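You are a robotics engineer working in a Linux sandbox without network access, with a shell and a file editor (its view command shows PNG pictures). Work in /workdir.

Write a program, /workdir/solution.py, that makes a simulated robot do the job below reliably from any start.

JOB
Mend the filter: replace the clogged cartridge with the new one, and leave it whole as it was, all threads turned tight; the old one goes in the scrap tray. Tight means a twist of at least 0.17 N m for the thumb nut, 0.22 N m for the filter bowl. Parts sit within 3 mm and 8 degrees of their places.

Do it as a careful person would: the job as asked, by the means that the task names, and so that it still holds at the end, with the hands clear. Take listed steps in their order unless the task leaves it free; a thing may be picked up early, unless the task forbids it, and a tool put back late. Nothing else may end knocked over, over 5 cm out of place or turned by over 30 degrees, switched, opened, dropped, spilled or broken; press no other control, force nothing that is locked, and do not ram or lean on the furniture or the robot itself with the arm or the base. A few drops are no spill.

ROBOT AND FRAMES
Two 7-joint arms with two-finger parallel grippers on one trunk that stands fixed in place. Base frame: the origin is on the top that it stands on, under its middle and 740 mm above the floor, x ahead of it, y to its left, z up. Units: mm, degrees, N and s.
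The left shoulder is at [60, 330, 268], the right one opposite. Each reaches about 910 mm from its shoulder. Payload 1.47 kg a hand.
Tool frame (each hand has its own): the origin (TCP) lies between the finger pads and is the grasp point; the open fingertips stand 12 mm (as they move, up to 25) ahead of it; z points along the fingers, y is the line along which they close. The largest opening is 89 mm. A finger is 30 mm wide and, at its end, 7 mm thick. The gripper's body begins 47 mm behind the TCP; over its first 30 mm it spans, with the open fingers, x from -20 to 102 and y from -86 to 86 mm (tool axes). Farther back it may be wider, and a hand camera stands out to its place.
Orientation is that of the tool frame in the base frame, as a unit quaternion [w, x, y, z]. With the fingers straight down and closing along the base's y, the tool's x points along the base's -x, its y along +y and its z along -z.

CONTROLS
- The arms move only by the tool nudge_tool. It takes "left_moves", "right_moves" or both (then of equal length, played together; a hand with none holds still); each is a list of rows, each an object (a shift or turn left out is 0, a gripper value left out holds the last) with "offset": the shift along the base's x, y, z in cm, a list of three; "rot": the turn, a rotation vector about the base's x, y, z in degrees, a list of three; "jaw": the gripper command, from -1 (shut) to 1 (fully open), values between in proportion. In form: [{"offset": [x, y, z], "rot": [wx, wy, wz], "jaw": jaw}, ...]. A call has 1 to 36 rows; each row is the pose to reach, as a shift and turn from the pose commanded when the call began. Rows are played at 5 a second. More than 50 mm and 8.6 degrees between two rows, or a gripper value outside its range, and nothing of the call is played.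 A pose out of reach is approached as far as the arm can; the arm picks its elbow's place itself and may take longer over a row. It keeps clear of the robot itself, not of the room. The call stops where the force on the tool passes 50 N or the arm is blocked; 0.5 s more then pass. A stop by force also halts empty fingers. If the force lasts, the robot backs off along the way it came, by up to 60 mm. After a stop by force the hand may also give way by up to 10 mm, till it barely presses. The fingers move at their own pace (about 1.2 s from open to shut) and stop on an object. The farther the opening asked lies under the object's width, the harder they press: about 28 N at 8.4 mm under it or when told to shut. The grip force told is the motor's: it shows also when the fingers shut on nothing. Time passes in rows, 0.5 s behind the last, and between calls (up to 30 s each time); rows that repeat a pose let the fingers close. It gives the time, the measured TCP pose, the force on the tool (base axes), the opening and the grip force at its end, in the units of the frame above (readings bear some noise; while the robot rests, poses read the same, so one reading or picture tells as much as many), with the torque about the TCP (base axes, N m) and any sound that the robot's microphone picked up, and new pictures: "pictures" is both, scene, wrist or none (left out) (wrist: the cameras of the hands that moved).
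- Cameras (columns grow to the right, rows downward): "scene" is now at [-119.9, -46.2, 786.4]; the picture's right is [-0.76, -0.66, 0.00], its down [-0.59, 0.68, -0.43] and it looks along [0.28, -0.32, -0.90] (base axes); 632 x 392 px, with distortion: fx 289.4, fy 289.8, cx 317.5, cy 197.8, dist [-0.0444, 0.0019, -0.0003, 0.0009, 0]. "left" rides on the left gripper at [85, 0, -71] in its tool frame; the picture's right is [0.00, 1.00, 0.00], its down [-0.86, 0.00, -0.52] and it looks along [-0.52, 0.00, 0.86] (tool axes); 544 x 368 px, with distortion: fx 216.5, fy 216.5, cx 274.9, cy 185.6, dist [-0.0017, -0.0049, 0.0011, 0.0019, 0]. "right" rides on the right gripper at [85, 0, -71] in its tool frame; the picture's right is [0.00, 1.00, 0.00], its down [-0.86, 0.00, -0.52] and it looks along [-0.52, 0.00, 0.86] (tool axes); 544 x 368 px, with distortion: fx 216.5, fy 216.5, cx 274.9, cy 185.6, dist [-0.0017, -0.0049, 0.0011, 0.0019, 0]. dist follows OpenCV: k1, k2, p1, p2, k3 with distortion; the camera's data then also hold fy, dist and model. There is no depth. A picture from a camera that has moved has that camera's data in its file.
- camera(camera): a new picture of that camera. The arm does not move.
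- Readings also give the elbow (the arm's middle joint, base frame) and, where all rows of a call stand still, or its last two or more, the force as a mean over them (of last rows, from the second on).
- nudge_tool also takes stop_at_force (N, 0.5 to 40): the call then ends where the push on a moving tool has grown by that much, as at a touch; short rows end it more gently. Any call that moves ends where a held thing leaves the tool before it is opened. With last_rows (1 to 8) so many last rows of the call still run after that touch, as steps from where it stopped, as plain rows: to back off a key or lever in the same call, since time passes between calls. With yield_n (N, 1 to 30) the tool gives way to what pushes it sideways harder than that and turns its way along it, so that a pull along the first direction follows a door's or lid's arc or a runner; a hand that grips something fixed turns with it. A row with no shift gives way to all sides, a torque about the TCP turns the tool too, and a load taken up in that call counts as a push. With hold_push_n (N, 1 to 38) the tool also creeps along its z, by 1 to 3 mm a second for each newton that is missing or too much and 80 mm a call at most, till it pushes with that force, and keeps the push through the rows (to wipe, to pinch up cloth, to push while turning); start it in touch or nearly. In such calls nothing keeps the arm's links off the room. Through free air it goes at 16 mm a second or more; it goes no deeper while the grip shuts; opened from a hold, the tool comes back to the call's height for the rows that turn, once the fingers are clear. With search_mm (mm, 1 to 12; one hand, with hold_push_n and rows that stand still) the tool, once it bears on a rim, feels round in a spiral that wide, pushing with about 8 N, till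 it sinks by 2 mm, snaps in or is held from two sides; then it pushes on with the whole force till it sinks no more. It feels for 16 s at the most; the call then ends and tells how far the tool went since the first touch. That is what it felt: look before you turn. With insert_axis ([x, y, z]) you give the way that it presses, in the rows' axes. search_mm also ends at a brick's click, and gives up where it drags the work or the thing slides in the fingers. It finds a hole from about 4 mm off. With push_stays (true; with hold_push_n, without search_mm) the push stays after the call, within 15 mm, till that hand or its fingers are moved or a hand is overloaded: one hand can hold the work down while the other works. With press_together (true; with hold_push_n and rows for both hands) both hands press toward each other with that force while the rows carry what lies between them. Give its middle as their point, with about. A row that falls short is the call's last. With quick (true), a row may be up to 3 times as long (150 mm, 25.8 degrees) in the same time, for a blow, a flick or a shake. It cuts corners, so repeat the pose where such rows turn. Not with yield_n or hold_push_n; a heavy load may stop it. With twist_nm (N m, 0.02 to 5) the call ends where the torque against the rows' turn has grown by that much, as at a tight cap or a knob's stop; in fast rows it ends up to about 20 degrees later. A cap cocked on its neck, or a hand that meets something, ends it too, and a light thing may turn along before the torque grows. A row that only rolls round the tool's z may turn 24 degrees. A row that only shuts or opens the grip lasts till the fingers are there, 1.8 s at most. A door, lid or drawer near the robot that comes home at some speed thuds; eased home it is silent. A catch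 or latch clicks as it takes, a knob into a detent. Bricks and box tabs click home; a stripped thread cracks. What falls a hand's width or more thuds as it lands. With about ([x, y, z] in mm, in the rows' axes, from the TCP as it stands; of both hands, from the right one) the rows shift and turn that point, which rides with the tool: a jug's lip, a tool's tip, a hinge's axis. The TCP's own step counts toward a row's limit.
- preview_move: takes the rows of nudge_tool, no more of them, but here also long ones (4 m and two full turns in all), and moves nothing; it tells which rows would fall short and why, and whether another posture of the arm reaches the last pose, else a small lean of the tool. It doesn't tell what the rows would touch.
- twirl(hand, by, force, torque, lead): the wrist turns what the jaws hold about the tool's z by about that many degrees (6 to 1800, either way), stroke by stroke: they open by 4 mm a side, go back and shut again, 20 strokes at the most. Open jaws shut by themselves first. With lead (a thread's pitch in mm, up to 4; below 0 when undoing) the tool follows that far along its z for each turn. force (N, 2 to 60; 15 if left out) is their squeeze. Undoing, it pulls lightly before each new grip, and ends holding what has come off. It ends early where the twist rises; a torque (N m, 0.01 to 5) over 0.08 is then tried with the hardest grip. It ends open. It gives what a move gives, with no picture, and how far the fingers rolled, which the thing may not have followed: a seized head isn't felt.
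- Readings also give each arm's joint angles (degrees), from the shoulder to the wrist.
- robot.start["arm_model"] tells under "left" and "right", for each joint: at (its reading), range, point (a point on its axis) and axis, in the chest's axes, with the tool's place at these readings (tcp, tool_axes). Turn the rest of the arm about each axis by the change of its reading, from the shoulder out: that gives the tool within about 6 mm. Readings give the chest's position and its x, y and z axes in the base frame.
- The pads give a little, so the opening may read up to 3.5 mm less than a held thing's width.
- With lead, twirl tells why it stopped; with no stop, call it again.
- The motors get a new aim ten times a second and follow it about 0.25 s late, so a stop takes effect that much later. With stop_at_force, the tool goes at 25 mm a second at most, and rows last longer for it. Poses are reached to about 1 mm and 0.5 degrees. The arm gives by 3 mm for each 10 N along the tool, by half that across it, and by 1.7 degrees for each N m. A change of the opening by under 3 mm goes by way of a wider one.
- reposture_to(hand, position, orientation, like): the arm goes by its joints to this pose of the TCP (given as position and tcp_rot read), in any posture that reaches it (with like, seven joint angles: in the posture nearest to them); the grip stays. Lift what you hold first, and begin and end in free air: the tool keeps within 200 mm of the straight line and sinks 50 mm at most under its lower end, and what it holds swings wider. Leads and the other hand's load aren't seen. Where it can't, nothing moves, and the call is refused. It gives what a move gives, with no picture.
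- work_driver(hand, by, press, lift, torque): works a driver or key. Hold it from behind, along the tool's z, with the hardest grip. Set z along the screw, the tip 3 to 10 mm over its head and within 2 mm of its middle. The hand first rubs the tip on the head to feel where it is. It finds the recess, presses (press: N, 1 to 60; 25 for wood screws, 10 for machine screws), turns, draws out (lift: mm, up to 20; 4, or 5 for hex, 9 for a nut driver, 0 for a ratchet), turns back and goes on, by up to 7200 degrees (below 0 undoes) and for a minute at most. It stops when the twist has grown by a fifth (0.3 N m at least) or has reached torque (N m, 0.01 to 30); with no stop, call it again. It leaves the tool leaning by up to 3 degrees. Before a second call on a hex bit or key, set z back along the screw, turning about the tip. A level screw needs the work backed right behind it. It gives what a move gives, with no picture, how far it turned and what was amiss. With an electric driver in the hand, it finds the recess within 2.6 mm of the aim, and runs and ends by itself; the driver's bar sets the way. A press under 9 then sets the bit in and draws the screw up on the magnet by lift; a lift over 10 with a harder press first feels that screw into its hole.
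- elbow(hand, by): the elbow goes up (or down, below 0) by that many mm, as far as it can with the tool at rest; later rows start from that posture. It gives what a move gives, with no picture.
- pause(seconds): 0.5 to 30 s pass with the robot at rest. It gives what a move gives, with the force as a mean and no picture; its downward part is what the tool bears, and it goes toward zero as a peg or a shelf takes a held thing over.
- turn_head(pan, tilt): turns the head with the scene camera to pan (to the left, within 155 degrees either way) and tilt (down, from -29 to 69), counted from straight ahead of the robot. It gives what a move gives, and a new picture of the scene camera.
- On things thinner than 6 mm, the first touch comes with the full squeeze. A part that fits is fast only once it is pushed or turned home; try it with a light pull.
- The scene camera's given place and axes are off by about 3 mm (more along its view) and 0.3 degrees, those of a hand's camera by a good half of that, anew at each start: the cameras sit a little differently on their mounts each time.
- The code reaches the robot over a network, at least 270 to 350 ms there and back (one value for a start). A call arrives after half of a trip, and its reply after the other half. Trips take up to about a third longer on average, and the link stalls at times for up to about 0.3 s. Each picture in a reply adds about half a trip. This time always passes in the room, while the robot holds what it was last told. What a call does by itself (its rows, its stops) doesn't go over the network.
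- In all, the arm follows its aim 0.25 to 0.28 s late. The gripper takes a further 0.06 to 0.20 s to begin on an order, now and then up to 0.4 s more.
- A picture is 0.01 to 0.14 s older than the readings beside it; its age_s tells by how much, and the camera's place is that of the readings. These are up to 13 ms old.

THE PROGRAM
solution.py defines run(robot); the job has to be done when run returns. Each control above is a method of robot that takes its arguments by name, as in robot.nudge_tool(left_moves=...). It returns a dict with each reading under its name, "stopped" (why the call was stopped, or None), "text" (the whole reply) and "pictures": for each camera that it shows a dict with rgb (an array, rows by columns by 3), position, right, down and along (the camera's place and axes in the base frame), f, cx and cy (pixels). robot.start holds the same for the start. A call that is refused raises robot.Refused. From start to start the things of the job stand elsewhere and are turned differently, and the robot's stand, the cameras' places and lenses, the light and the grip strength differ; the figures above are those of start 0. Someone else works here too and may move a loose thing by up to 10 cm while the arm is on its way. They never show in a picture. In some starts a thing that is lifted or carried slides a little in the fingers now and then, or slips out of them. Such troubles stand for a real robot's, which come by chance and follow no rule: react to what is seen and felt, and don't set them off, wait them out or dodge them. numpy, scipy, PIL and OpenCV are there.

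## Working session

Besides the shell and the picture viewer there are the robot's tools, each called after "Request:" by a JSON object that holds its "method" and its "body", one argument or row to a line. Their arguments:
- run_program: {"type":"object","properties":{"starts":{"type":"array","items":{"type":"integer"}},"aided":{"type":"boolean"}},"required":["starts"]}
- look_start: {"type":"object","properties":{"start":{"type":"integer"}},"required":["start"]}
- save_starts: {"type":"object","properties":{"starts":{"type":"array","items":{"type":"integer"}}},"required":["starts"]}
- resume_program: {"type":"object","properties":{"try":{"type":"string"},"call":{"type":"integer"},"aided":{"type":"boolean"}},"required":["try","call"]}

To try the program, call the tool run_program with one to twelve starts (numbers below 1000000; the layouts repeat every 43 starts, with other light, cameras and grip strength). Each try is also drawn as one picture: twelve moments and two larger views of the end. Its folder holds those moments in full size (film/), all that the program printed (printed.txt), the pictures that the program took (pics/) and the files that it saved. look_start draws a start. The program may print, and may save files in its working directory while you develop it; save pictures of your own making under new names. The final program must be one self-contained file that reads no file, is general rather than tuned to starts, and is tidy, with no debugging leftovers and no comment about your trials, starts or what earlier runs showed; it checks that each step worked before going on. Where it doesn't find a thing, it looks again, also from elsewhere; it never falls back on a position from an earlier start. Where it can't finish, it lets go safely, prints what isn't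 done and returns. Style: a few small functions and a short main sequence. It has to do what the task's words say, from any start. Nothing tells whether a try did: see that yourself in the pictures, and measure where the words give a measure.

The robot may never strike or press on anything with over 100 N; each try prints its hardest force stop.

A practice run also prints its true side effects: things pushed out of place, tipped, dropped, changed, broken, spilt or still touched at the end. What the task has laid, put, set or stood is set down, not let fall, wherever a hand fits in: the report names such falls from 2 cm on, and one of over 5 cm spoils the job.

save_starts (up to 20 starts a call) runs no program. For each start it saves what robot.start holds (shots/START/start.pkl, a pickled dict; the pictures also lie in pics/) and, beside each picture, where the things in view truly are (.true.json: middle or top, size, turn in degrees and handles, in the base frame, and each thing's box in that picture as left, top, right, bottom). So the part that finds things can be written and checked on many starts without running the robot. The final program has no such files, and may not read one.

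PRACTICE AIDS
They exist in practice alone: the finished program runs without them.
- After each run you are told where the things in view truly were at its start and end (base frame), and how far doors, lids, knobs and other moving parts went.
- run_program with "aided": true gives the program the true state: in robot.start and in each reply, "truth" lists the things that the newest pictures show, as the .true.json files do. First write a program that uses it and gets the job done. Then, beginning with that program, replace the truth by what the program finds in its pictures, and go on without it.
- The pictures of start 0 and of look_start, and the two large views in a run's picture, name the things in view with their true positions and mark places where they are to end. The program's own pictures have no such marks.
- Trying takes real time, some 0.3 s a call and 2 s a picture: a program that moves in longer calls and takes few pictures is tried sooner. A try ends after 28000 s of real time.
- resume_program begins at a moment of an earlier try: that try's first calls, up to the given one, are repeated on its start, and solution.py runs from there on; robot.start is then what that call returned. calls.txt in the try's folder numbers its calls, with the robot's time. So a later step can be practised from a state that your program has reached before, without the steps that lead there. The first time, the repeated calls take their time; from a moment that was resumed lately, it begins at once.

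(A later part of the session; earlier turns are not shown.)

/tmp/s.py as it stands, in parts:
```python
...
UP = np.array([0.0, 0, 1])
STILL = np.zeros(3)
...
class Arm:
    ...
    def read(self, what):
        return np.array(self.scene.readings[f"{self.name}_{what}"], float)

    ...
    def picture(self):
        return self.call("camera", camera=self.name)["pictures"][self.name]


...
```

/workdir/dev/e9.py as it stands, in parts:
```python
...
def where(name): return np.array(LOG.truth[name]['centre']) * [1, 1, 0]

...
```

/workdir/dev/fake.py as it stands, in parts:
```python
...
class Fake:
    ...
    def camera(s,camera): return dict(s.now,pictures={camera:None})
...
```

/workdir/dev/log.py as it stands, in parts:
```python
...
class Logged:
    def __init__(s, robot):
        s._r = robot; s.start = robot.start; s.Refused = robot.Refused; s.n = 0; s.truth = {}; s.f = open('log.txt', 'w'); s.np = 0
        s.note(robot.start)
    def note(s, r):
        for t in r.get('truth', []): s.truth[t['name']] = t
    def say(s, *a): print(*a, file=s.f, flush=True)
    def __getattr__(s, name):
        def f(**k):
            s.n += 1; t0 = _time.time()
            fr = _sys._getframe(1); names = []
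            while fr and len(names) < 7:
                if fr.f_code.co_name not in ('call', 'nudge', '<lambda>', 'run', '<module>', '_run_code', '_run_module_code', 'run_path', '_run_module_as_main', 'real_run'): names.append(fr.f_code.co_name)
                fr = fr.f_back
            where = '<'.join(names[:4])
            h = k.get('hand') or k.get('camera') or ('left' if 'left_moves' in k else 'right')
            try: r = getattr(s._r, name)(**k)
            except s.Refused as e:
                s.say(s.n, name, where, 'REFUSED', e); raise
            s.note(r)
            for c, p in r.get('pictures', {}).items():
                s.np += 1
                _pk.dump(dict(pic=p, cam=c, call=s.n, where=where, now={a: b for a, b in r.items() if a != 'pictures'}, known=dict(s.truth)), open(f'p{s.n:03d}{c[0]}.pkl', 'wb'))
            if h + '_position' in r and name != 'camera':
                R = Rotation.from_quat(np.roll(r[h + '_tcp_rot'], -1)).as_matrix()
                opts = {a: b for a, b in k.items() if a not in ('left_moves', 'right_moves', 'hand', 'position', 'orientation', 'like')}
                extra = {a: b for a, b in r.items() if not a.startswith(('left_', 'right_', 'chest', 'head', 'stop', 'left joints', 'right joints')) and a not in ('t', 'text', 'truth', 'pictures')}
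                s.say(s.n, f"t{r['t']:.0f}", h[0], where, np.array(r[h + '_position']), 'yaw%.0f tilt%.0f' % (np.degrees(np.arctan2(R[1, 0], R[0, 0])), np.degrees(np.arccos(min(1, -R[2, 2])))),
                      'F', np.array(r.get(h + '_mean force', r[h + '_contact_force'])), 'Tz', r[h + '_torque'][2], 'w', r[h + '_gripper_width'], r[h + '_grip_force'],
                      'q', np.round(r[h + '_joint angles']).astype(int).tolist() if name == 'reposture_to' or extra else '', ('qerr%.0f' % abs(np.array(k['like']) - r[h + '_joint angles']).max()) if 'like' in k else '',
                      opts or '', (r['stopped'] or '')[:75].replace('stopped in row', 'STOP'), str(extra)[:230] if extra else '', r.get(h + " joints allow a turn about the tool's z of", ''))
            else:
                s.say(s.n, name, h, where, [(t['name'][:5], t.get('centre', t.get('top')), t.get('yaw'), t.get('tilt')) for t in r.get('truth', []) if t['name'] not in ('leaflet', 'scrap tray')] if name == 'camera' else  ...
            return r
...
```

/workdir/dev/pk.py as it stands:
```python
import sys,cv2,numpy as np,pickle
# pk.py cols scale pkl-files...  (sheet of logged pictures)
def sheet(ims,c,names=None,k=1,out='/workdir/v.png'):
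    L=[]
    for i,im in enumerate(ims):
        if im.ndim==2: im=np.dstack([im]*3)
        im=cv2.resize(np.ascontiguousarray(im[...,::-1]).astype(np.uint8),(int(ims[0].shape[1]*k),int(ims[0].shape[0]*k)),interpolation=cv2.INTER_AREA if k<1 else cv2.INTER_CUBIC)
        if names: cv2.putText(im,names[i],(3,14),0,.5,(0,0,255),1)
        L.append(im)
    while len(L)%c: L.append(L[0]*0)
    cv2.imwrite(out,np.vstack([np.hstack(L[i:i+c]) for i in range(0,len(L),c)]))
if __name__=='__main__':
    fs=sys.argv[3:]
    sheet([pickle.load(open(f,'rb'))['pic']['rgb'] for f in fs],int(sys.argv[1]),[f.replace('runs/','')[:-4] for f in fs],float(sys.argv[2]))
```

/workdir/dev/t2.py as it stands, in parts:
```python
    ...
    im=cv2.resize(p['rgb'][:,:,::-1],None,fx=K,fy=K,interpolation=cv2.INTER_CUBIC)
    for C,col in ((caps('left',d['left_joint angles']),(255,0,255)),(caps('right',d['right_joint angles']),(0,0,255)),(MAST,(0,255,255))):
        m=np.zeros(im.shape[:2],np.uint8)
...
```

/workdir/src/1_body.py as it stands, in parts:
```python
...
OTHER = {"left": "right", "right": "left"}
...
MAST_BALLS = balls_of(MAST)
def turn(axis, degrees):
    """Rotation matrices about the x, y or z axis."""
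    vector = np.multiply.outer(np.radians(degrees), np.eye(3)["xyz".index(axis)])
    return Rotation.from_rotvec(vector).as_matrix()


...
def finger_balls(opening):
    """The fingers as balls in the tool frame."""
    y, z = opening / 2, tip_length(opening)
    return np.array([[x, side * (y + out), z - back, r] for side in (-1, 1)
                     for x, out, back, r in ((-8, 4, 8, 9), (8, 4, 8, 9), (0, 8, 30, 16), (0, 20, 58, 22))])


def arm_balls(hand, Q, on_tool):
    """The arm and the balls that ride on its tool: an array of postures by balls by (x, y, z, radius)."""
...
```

```bash
cd /workdir && cat > /tmp/c.py <<'EOF'
import sys,glob; sys.path.insert(0,'/workdir/dev')
from pk import *; from kin import *
fs=[]
for s in (1,3,5,8,15,17): fs+=sorted(glob.glob(f'runs/011_start{s}/p*.pkl'))[2:]
fs+=['runs/013_start0/p006l.pkl','runs/013_start0/p032l.pkl','runs/013_start0/p055l.pkl','runs/015_start0/p044l.pkl']
ims=[]
for f in fs:
    p=pickle.load(open(f,'rb'))['pic']; im=cv2.GaussianBlur(p['rgb'].astype(np.float32),(0,0),.8)
    w=np.median(im[358:366,200:350].reshape(-1,3),0); im=im*(w.mean()/w)
    h,s,v=cv2.split(cv2.cvtColor(im/255,cv2.COLOR_RGB2HSV))
    green=(h>95)&(h<165)&(s>.08)&(v>.1)
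    v=v/np.median(v[green])
    out=np.zeros(im.shape,np.uint8)+90
    out[(s<.14)&(v>1.1)]=255
    out[(h>15)&(h<75)&(s>.07)&(s<.3)&(v>.6)]=(255,220,170)
    out[green]=(0,160,0)
    out[v<.33]=0
    out[(h>195)&(h<245)&(s>.4)&(v>.3)]=(0,80,255)
    out[((h>340)|(h<16))&(s>.3)&(v>.4)]=(255,0,0)
    out[(h>18)&(h<38)&(s>.5)&(v>.3)]=(150,80,0)
    out[(h>38)&(h<62)&(s>.6)&(v>.4)]=(255,255,0)
    ims.append(out)
sheet(ims,4,[f[5:-4] for f in fs],.9)
EOF
python3 /tmp/c.py
```

```text
(no output)
```

View /workdir/v.png

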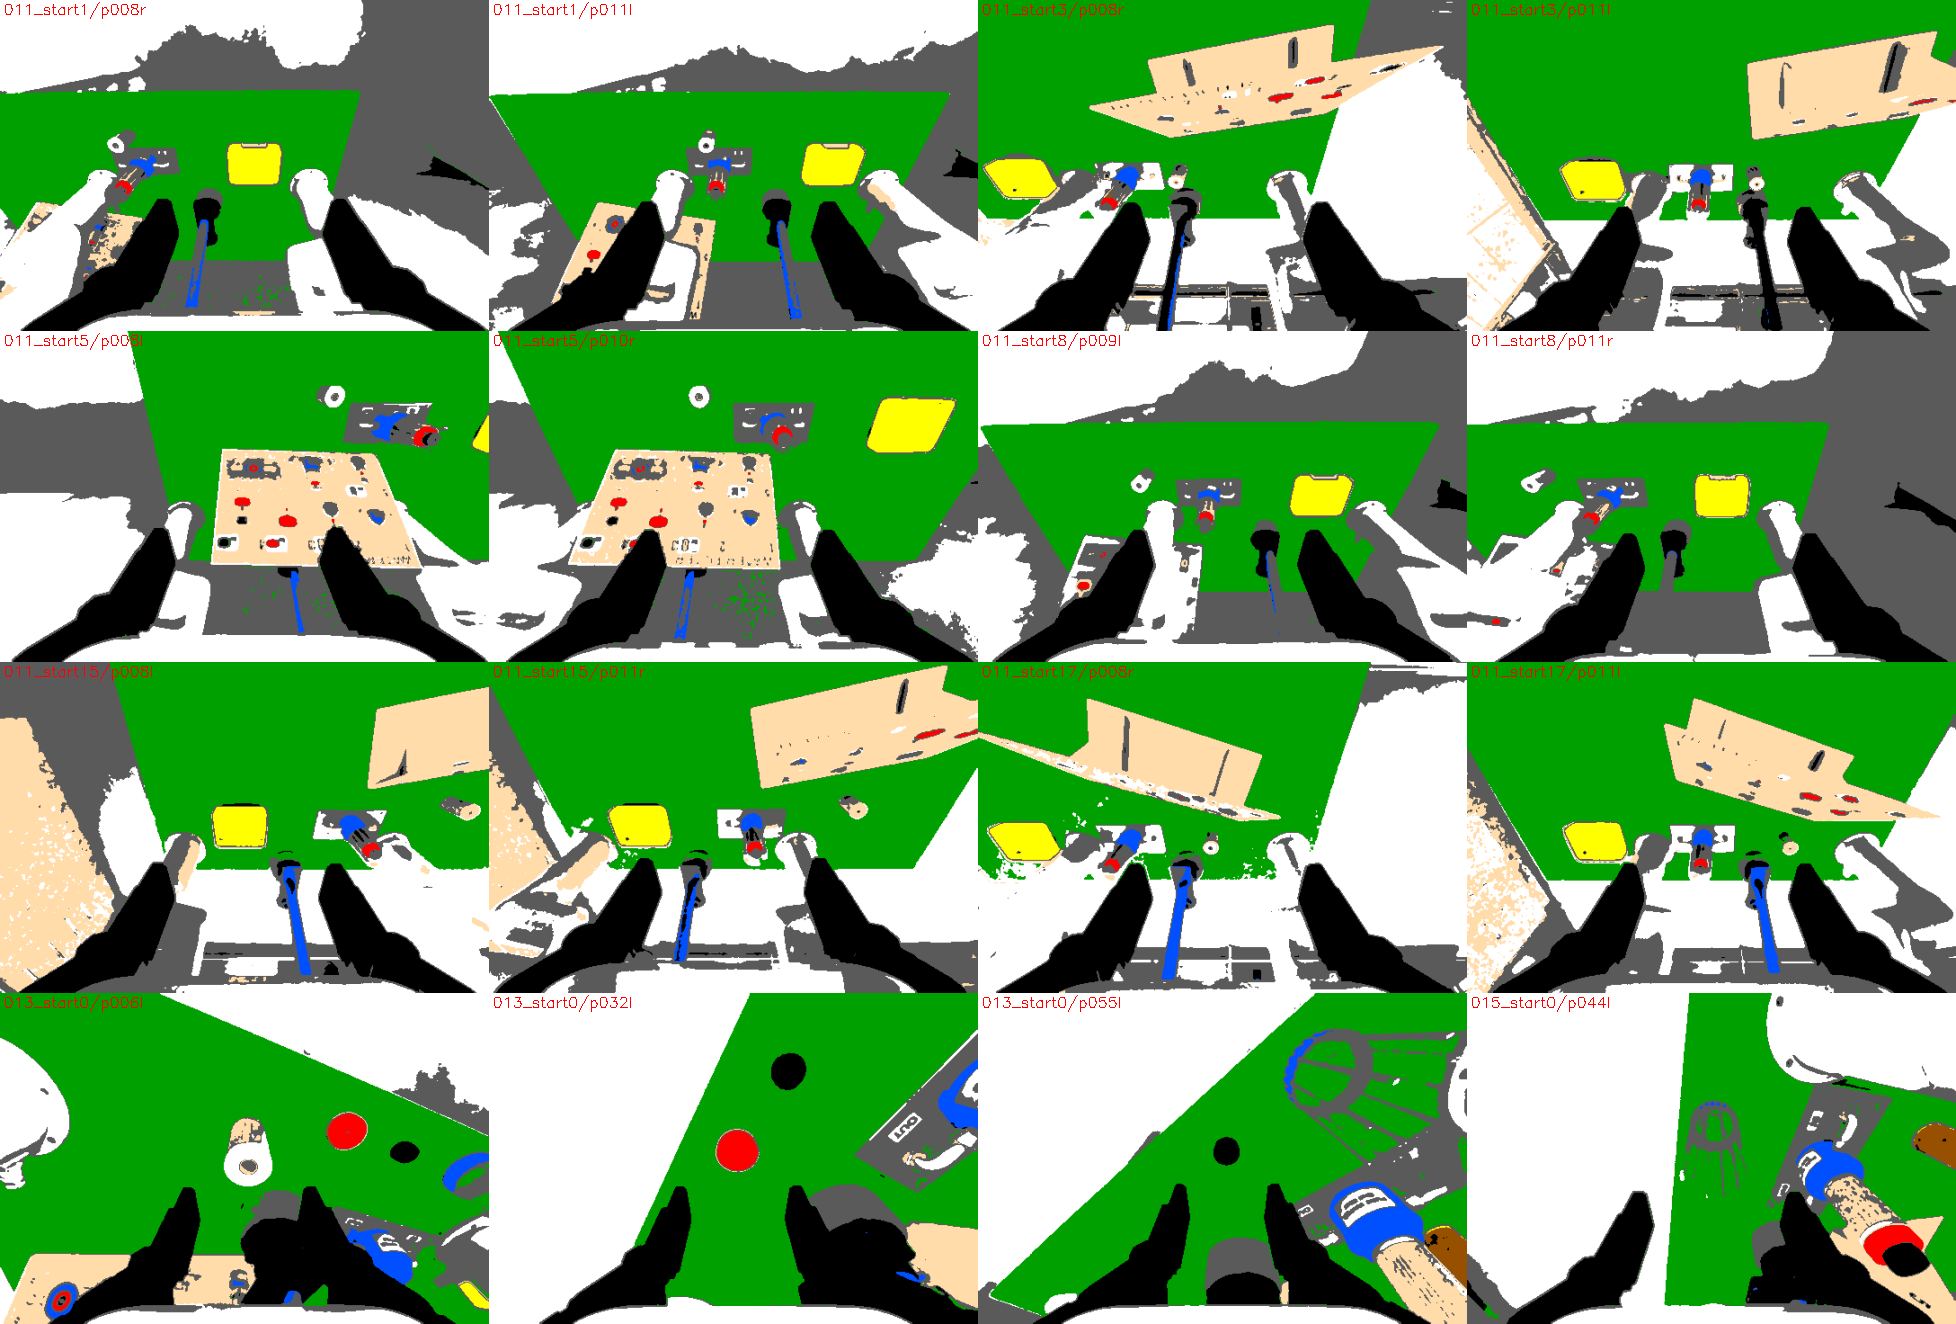

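```bash
cd /workdir && cat > src/3_see.py <<'EOF'


# ---------------------------------------------------------------- seeing
TABLE_COLOUR = np.array([0.80, 1.0, 0.82], np.float32)


def ramp(value, low, high):
    return np.clip((value - low) / (high - low), 0, 1)


def colours_of(rgb):
    """How much each pixel has of each colour, from 0 to 1. The green table sets the white balance and brightness."""
    rgb = cv2.GaussianBlur(rgb.astype(np.float32) + 1, (0, 0), 0.7)
    greenness = rgb[..., 1] / np.maximum(rgb[..., 0], rgb[..., 2]) * (rgb[..., 1] > 45)
    table = greenness > (1 + np.percentile(greenness, 96)) / 2 + 0.01
    hue, chroma, value = cv2.split(cv2.cvtColor(rgb * TABLE_COLOUR / np.median(rgb[table], axis=0), cv2.COLOR_RGB2HSV))

    def tint(middle, spread, low, high):
        return ramp(abs((hue - middle + 180) % 360 - 180), spread + 4, spread - 4) * ramp(chroma, low, high)

    lit = ramp(value, 0.2, 0.35)
    green = tint(128, 34, 0.07, 0.12) * lit
    return {"green": green, "blue": tint(212, 32, 0.08, 0.4) * lit, "red": tint(358, 19, 0.15, 0.35) * lit,
            "brown": tint(31, 11, 0.4, 0.6) * lit, "yellow": tint(50, 11, 0.5, 0.7) * lit,
            "cream": tint(45, 40, 0.02, 0.07) * ramp(chroma, 0.4, 0.3) * lit, "black": ramp(value, 0.55, 0.35),
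            "grey": (1 - green) * ramp(chroma, 0.35, 0.25) * lit,
            "white": ramp(value, 1.0, 1.3) * (1 - green) * ramp(chroma, 0.25, 0.15)}


class View:
    """A picture of a hand camera."""

    def __init__(self, picture, balls):
        lens = np.array([[picture["f"], 0, picture["cx"]], [0, picture.get("fy", picture["f"]), picture["cy"]], [0, 0, 1]])
        self.colours = colours_of(cv2.undistort(picture["rgb"], lens, np.array(picture.get("dist", [0.0] * 5))))
        self.origin = np.array(picture["position"], float)
        self.matrix = lens @ np.array([picture["right"], picture["down"], picture["along"]])
        self.depth = np.zeros(picture["rgb"].shape[:2], np.float32)  # how far each pixel can see
        self.depth[3:-3, 3:-3] = 5000
        self.hide(balls)

    def hide(self, balls):
        """Note that nothing behind these balls shows."""
        rows, columns = self.depth.shape
        u, v = np.meshgrid(np.arange(1.5, columns, 4), np.arange(1.5, rows, 4))
        rays = np.dstack([u, v, np.ones_like(u)]) @ np.linalg.inv(self.matrix).T
        centres = balls[:, :3] - self.origin
        ahead, square = centres @ self.matrix[2], (centres ** 2).sum(axis=1)
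        along = rays / np.linalg.norm(rays, axis=2, keepdims=True) @ centres.T
        hit = (along > 0) & (square - along ** 2 < balls[:, 3] ** 2) & (square > (1.3 * balls[:, 3]) ** 2)
        nearest = np.where(hit, ahead, 5000).min(axis=2).astype(np.float32)
        self.depth = np.minimum(self.depth, cv2.resize(nearest, (columns, rows), interpolation=cv2.INTER_NEAREST))

    def sample(self, colour, places, points=STILL[None]):
        """For the points, put at each of the places: their colour, and whether they are in view."""
        a, b = np.float32((places - self.origin) @ self.matrix.T), np.float32(points @ self.matrix.T)
        u, v, ahead = (a[:, None, i] + b[:, i] for i in range(3))
        ahead = np.maximum(ahead, 1)
        u, v = u / ahead, v / ahead
        seen = (cv2.remap(self.depth, u, v, cv2.INTER_NEAREST) > ahead) & (ahead > 1)
        return cv2.remap(self.colours[colour], u, v, cv2.INTER_LINEAR) * seen, seen


def rings(radii, heights, count=16):
    """Points on circles about the z axis."""
    return np.array([turn("z", 360 / count * np.arange(count) + 7 * i) @ (r, 0, z)
                     for i, (r, z) in enumerate(itertools.product(radii, heights))]).reshape(-1, 3)


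def lattice(xs, ys, zs=(0,)):
    return np.array(list(itertools.product(xs, ys, zs)), float)


def frame(x, y, z):
    """Points round a level rectangle with these half sides."""
    return np.vstack([lattice((-x, x), np.linspace(-y, y, 7), [z]), lattice(np.linspace(-x, x, 9), (-y, y), [z])])


def likeness(views, looks, places, R):
    """How well the pictures agree with a thing at each of the places; `looks` are its (weight, colour, points)."""
    total = 0
    for weight, colour, points in looks:
        found, seen = np.sum([np.sum(view.sample(colour, places, points @ R.T), axis=2) for view in views], axis=0)
        doubt = 0.15 * len(points)  # what is out of view speaks neither for nor against the place
        total = total + weight * (found + 0.3 * doubt) / (seen + doubt)
    return total


def fit(views, looks, places, rotations, step, swing=0):
    """The best of the places (`step` apart) and rotations (`swing` apart), refined: (likeness, place, rotation)."""
    if not len(places):
        return -1, None, None
    while True:
        scores = np.array([likeness(views, looks, places, R) for R in rotations])
        i, j = np.unravel_index(scores.argmax(), scores.shape)
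        if step < 0.7:
            return scores[i, j], places[j], rotations[i]
        step, swing = step / 2, swing / 2
        places = places[j] + step * lattice(range(-2, 3), range(-2, 3))
        rotations = turn("z", np.unique([-swing, 0, swing])) @ rotations[i]


LEVEL = np.eye(3)[None]
FILTER_LOOKS = [(0.6, "blue", rings([27], [36, 44, 52])), (-0.4, "blue", rings([42], [44])),
                (0.6, "red", rings([15, 17], [135, 142])), (-0.5, "red", rings([27], [137])),
                (-0.3, "green", rings([20], [20, 80, 110]))]
TRAY_LOOKS = [(1, "yellow", np.vstack([frame(50, 65, 4), frame(56, 71, 37)])), (-1, "yellow", frame(70, 85, 38))]
CARD_BODY = np.vstack([lattice(np.linspace(-190, 190, 9), [y], [z])
                       for y, z in ((-80, 15), (-45, 75), (-10, 135), (20, 190), (48, 245), (0, 0), (80, 0))])
CARD_LOOKS = [(0.5, "cream", CARD_BODY), (-1, "green", CARD_BODY), (0.7, "green", frame(232, 118, 0))]
CARD_BALLS = np.vstack([np.c_[lattice(np.linspace(-190, 190, 11), [y], [z]), np.full(11, 30)]
                        for y, z in ((-78, 12), (-56, 50), (-34, 88), (-11, 126), (11, 164), (33, 202), (52, 243),
                                     (75, 15), (70, 70), (65, 125), (60, 180))])
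EOF
cat > dev/per.py <<'EOF'
import sys,glob,time,itertools; sys.path.insert(0,'/workdir/dev')
from pk import *
exec(open('/workdir/src/1_body.py').read()); UP=np.array([0,0,1.]); STILL=np.zeros(3)
exec(open('/workdir/src/3_see.py').read())
np.set_printoptions(precision=2,suppress=True,linewidth=200)
def load(f):
    d=pickle.load(open(f,'rb')); n=d['now']
    balls=np.vstack([MAST_BALLS]+[arm_balls(h,n[h+'_joint angles'],finger_balls(n[h+'_gripper_width']))[0] for h in OTHER])
    v=View(d['pic'],balls); v.d=d; return v
def paint(v):
    out=np.zeros(v.depth.shape+(3,))+60
    for c,col in dict(grey=(130,130,130),white=(255,255,255),cream=(255,220,170),green=(0,160,0),black=(0,0,0),blue=(0,80,255),red=(255,0,0),brown=(150,80,0),yellow=(255,255,0)).items():
        a=v.colours[c][...,None]; out=out*(1-a)+a*col
    e=cv2.morphologyEx(np.uint8(v.depth<4000),cv2.MORPH_GRADIENT,np.ones((2,2)))>0; out[e]=(255,0,255)
    return out
def true(K,n):
    t=K.get(n); return None if t is None else np.array(t.get('centre',t.get('top')))*[1,1,0]
EOF
cat > /tmp/c.py <<'EOF'
exec(open('/workdir/dev/per.py').read())
fs=[]
for s in (1,8,15,17): fs+=sorted(glob.glob(f'runs/011_start{s}/p*.pkl'))[2:]
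fs+=['runs/013_start0/p006l.pkl','runs/013_start0/p032l.pkl','runs/013_start0/p055l.pkl','runs/015_start0/p044l.pkl']
sheet([paint(load(f)) for f in fs],4,[f[5:-4] for f in fs],.9)
NEWL=[(1,'white',rings([11,17],[70])),(-.4,'white',rings([3],[70],6)),(-.6,'white',rings([26],[70])),(-.5,'green',rings([16],[10,35,55]))]
for s in (1,3,5,8,15,17):
    V=[load(f) for f in sorted(glob.glob(f'runs/011_start{s}/p*.pkl'))]; K=V[-1].d['known']; t=time.time()
    G=lambda st: lattice(np.arange(-400,700,st),np.arange(-750,751,st))
    sc,p,R=fit(V,CARD_LOOKS,G(30),turn('z',np.r_[60:121:15,240:301:15]),30,15); print(s,'card %.2f'%sc,p,np.degrees(np.arctan2(R[1,0],R[0,0])).round(),K.get('leaflet',{}).get('centre'),K.get('leaflet',{}).get('yaw'),round(time.time()-t,1))
    for v in V: v.hide(np.c_[CARD_BALLS[:,:3]@R.T+p,CARD_BALLS[:,3]])
    for n,L,st in (('filter bowl',FILTER_LOOKS,10),('scrap tray',TRAY_LOOKS,15),('new cartridge',NEWL,8)):
        t=time.time(); g=G(st); sc,p,R=fit(V,L,g,LEVEL,st); far=g[np.linalg.norm(g-p,axis=1)>70]
        print('   ',n,'%.2f'%sc,p-true(K,n),'second %.2f'%fit(V,L,far,LEVEL,st)[0],round(time.time()-t,1))
EOF
python3 /tmp/c.py
```

```text
Traceback (most recent call last):
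  File "/tmp/c.py", line 5, in <module>
    sheet([paint(load(f)) for f in fs],4,[f[5:-4] for f in fs],.9)
                 ~~~~^^^
  File "<string>", line 8, in load
KeyError: 'left_joint angles'
```

View /workdir/v.png

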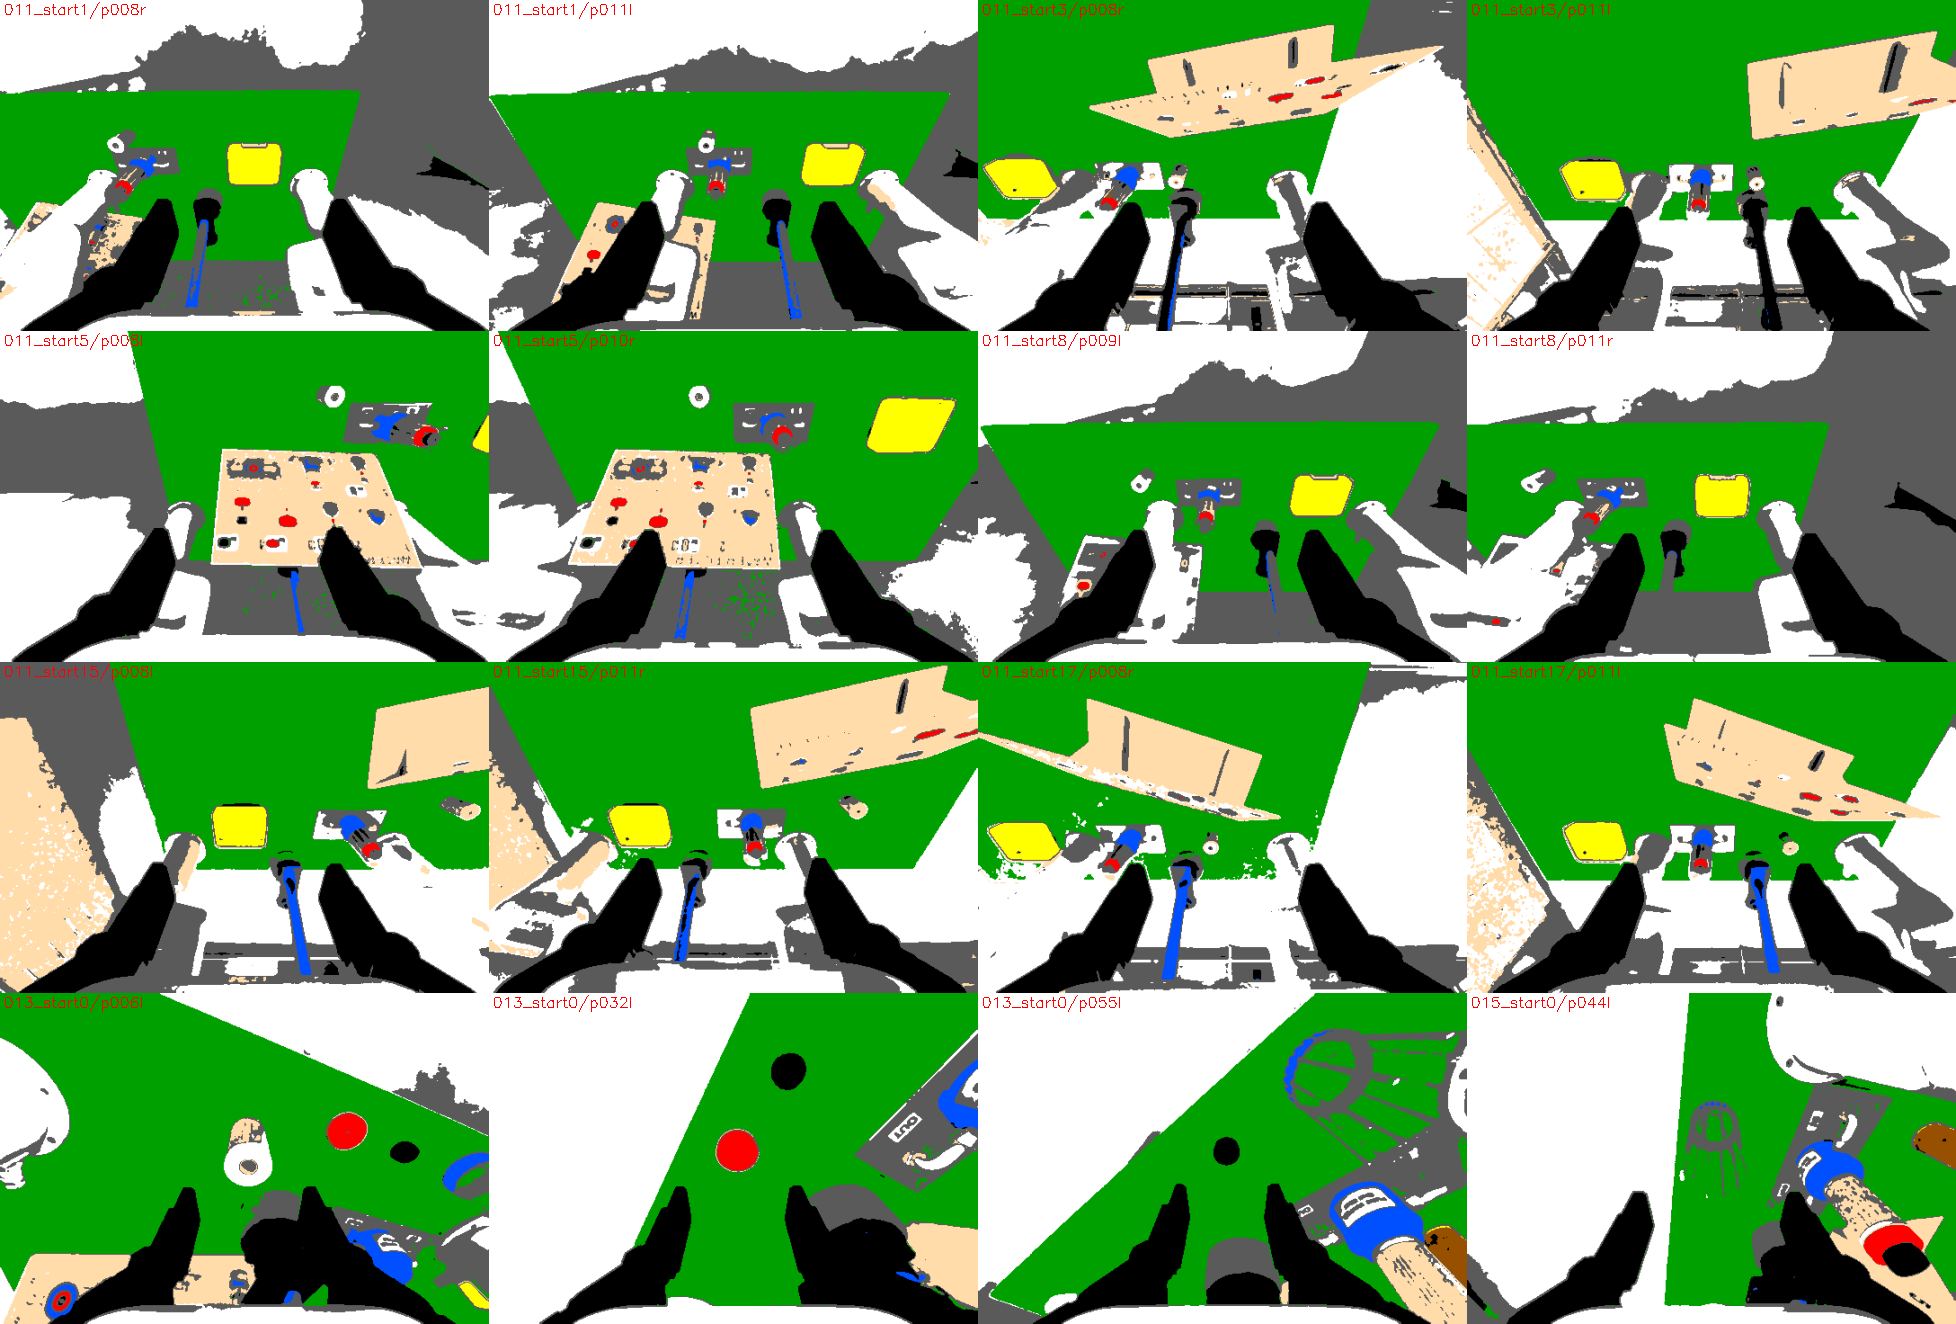

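```bash
cd /workdir && python3 - <<'EOF'
s=open('dev/log.py').read()
s=s.replace("s.np = 0\n","s.np = 0; s.now = {}\n").replace("    def note(s, r):\n","    def note(s, r):\n        s.now.update({a: b for a, b in r.items() if a not in ('pictures', 'text')})\n").replace("now={a: b for a, b in r.items() if a != 'pictures'}","now=dict(s.now)")
open('dev/log.py','w').write(s)
import glob,pickle,re
for d in glob.glob('runs/011_*')+['runs/013_start0','runs/015_start0','runs/012_start0']:
    st=int(d.split('start')[1]); now=pickle.load(open(f'shots/{st}/start.pkl','rb')); now={k:v for k,v in now.items() if k!='pictures'}
    if st==0: now['right_joint angles']=[120,-40,0,35,0,-50,0]
    for l in open(d+'/log.txt'):
        w=l.split()
        if len(w)>2 and w[1]=='camera':
            f=f'{d}/p{int(w[0]):03d}{w[2][0]}.pkl'; x=pickle.load(open(f,'rb')); x['now']=dict(now); pickle.dump(x,open(f,'wb'))
        m=re.search(r' w ([\d.]+) .* q (\[.*?\])?',l)
        if m and w[2] in 'lr':
            h={'l':'left','r':'right'}[w[2]]; now[h+'_gripper_width']=float(m[1])
            if m[2]: now[h+'_joint angles']=eval(m[2])
EOF
python3 /tmp/c.py
```

```text
1 card 0.85 [-137.03  436.88    0.  ] 81.0 None None 0.3
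    filter bowl 0.63 [ 3.12 -1.25  0.  ] second 0.31 0.5
    scrap tray 0.71 [ 6.88 -1.88  0.  ] second 0.26 0.1
    new cartridge 0.78 [ 2.5 -1.5  0. ] second 0.28 0.5
3 card 1.06 [ 356.56 -168.75    0.  ] -80.0 [360.0, -172.0, 133.0] -81.0 0.3
    filter bowl 0.62 [1.88 3.12 0.  ] second 0.22 0.5
    scrap tray 0.64 [3.91 3.91 0.  ] second 0.25 0.1
    new cartridge 0.76 [-2.5  2.5  0. ] second 0.38 0.5
5 card 0.82 [192.5   -0.47   0.  ] 89.0 [186.0, -9.0, 133.0] 88.0 0.3
    filter bowl 0.62 [1.25 0.   0.  ] second 0.36 0.5
    scrap tray 0.81 [-0.94  1.09  0.  ] second 0.33 0.1
    new cartridge 0.69 [ 0.5 -0.5  0. ] second 0.44 0.5
8 card 0.75 [-120.62  429.84    0.  ] 83.0 None None 0.3
    filter bowl 0.60 [ 1.88 -1.25  0.  ] second 0.27 0.5
    scrap tray 0.69 [5.   0.47 0.  ] second 0.26 0.1
    new cartridge 0.39 [ 2. -2.  0.] second 0.24 0.5
15 card 1.05 [ 395.   -385.78    0.  ] -78.0 [398.0, -390.0, 133.0] -79.0 0.3
    filter bowl 0.60 [6.25 6.25 0.  ] second 0.25 0.5
    scrap tray 0.76 [9.22 4.22 0.  ] second 0.26 0.1
    new cartridge 0.87 [3.  6.5 0. ] second 0.36 0.5
17 card 1.04 [318.12  22.97   0.  ] -107.0 [321.0, 6.0, 133.0] -107.0 0.3
    filter bowl 0.63 [ 3.12 -4.38  0.  ] second 0.22 0.5
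    scrap tray 0.65 [ 5.31 -2.66  0.  ] second 0.43 0.1
    new cartridge 0.79 [-1.  -0.5  0. ] second 0.35 0.5
```

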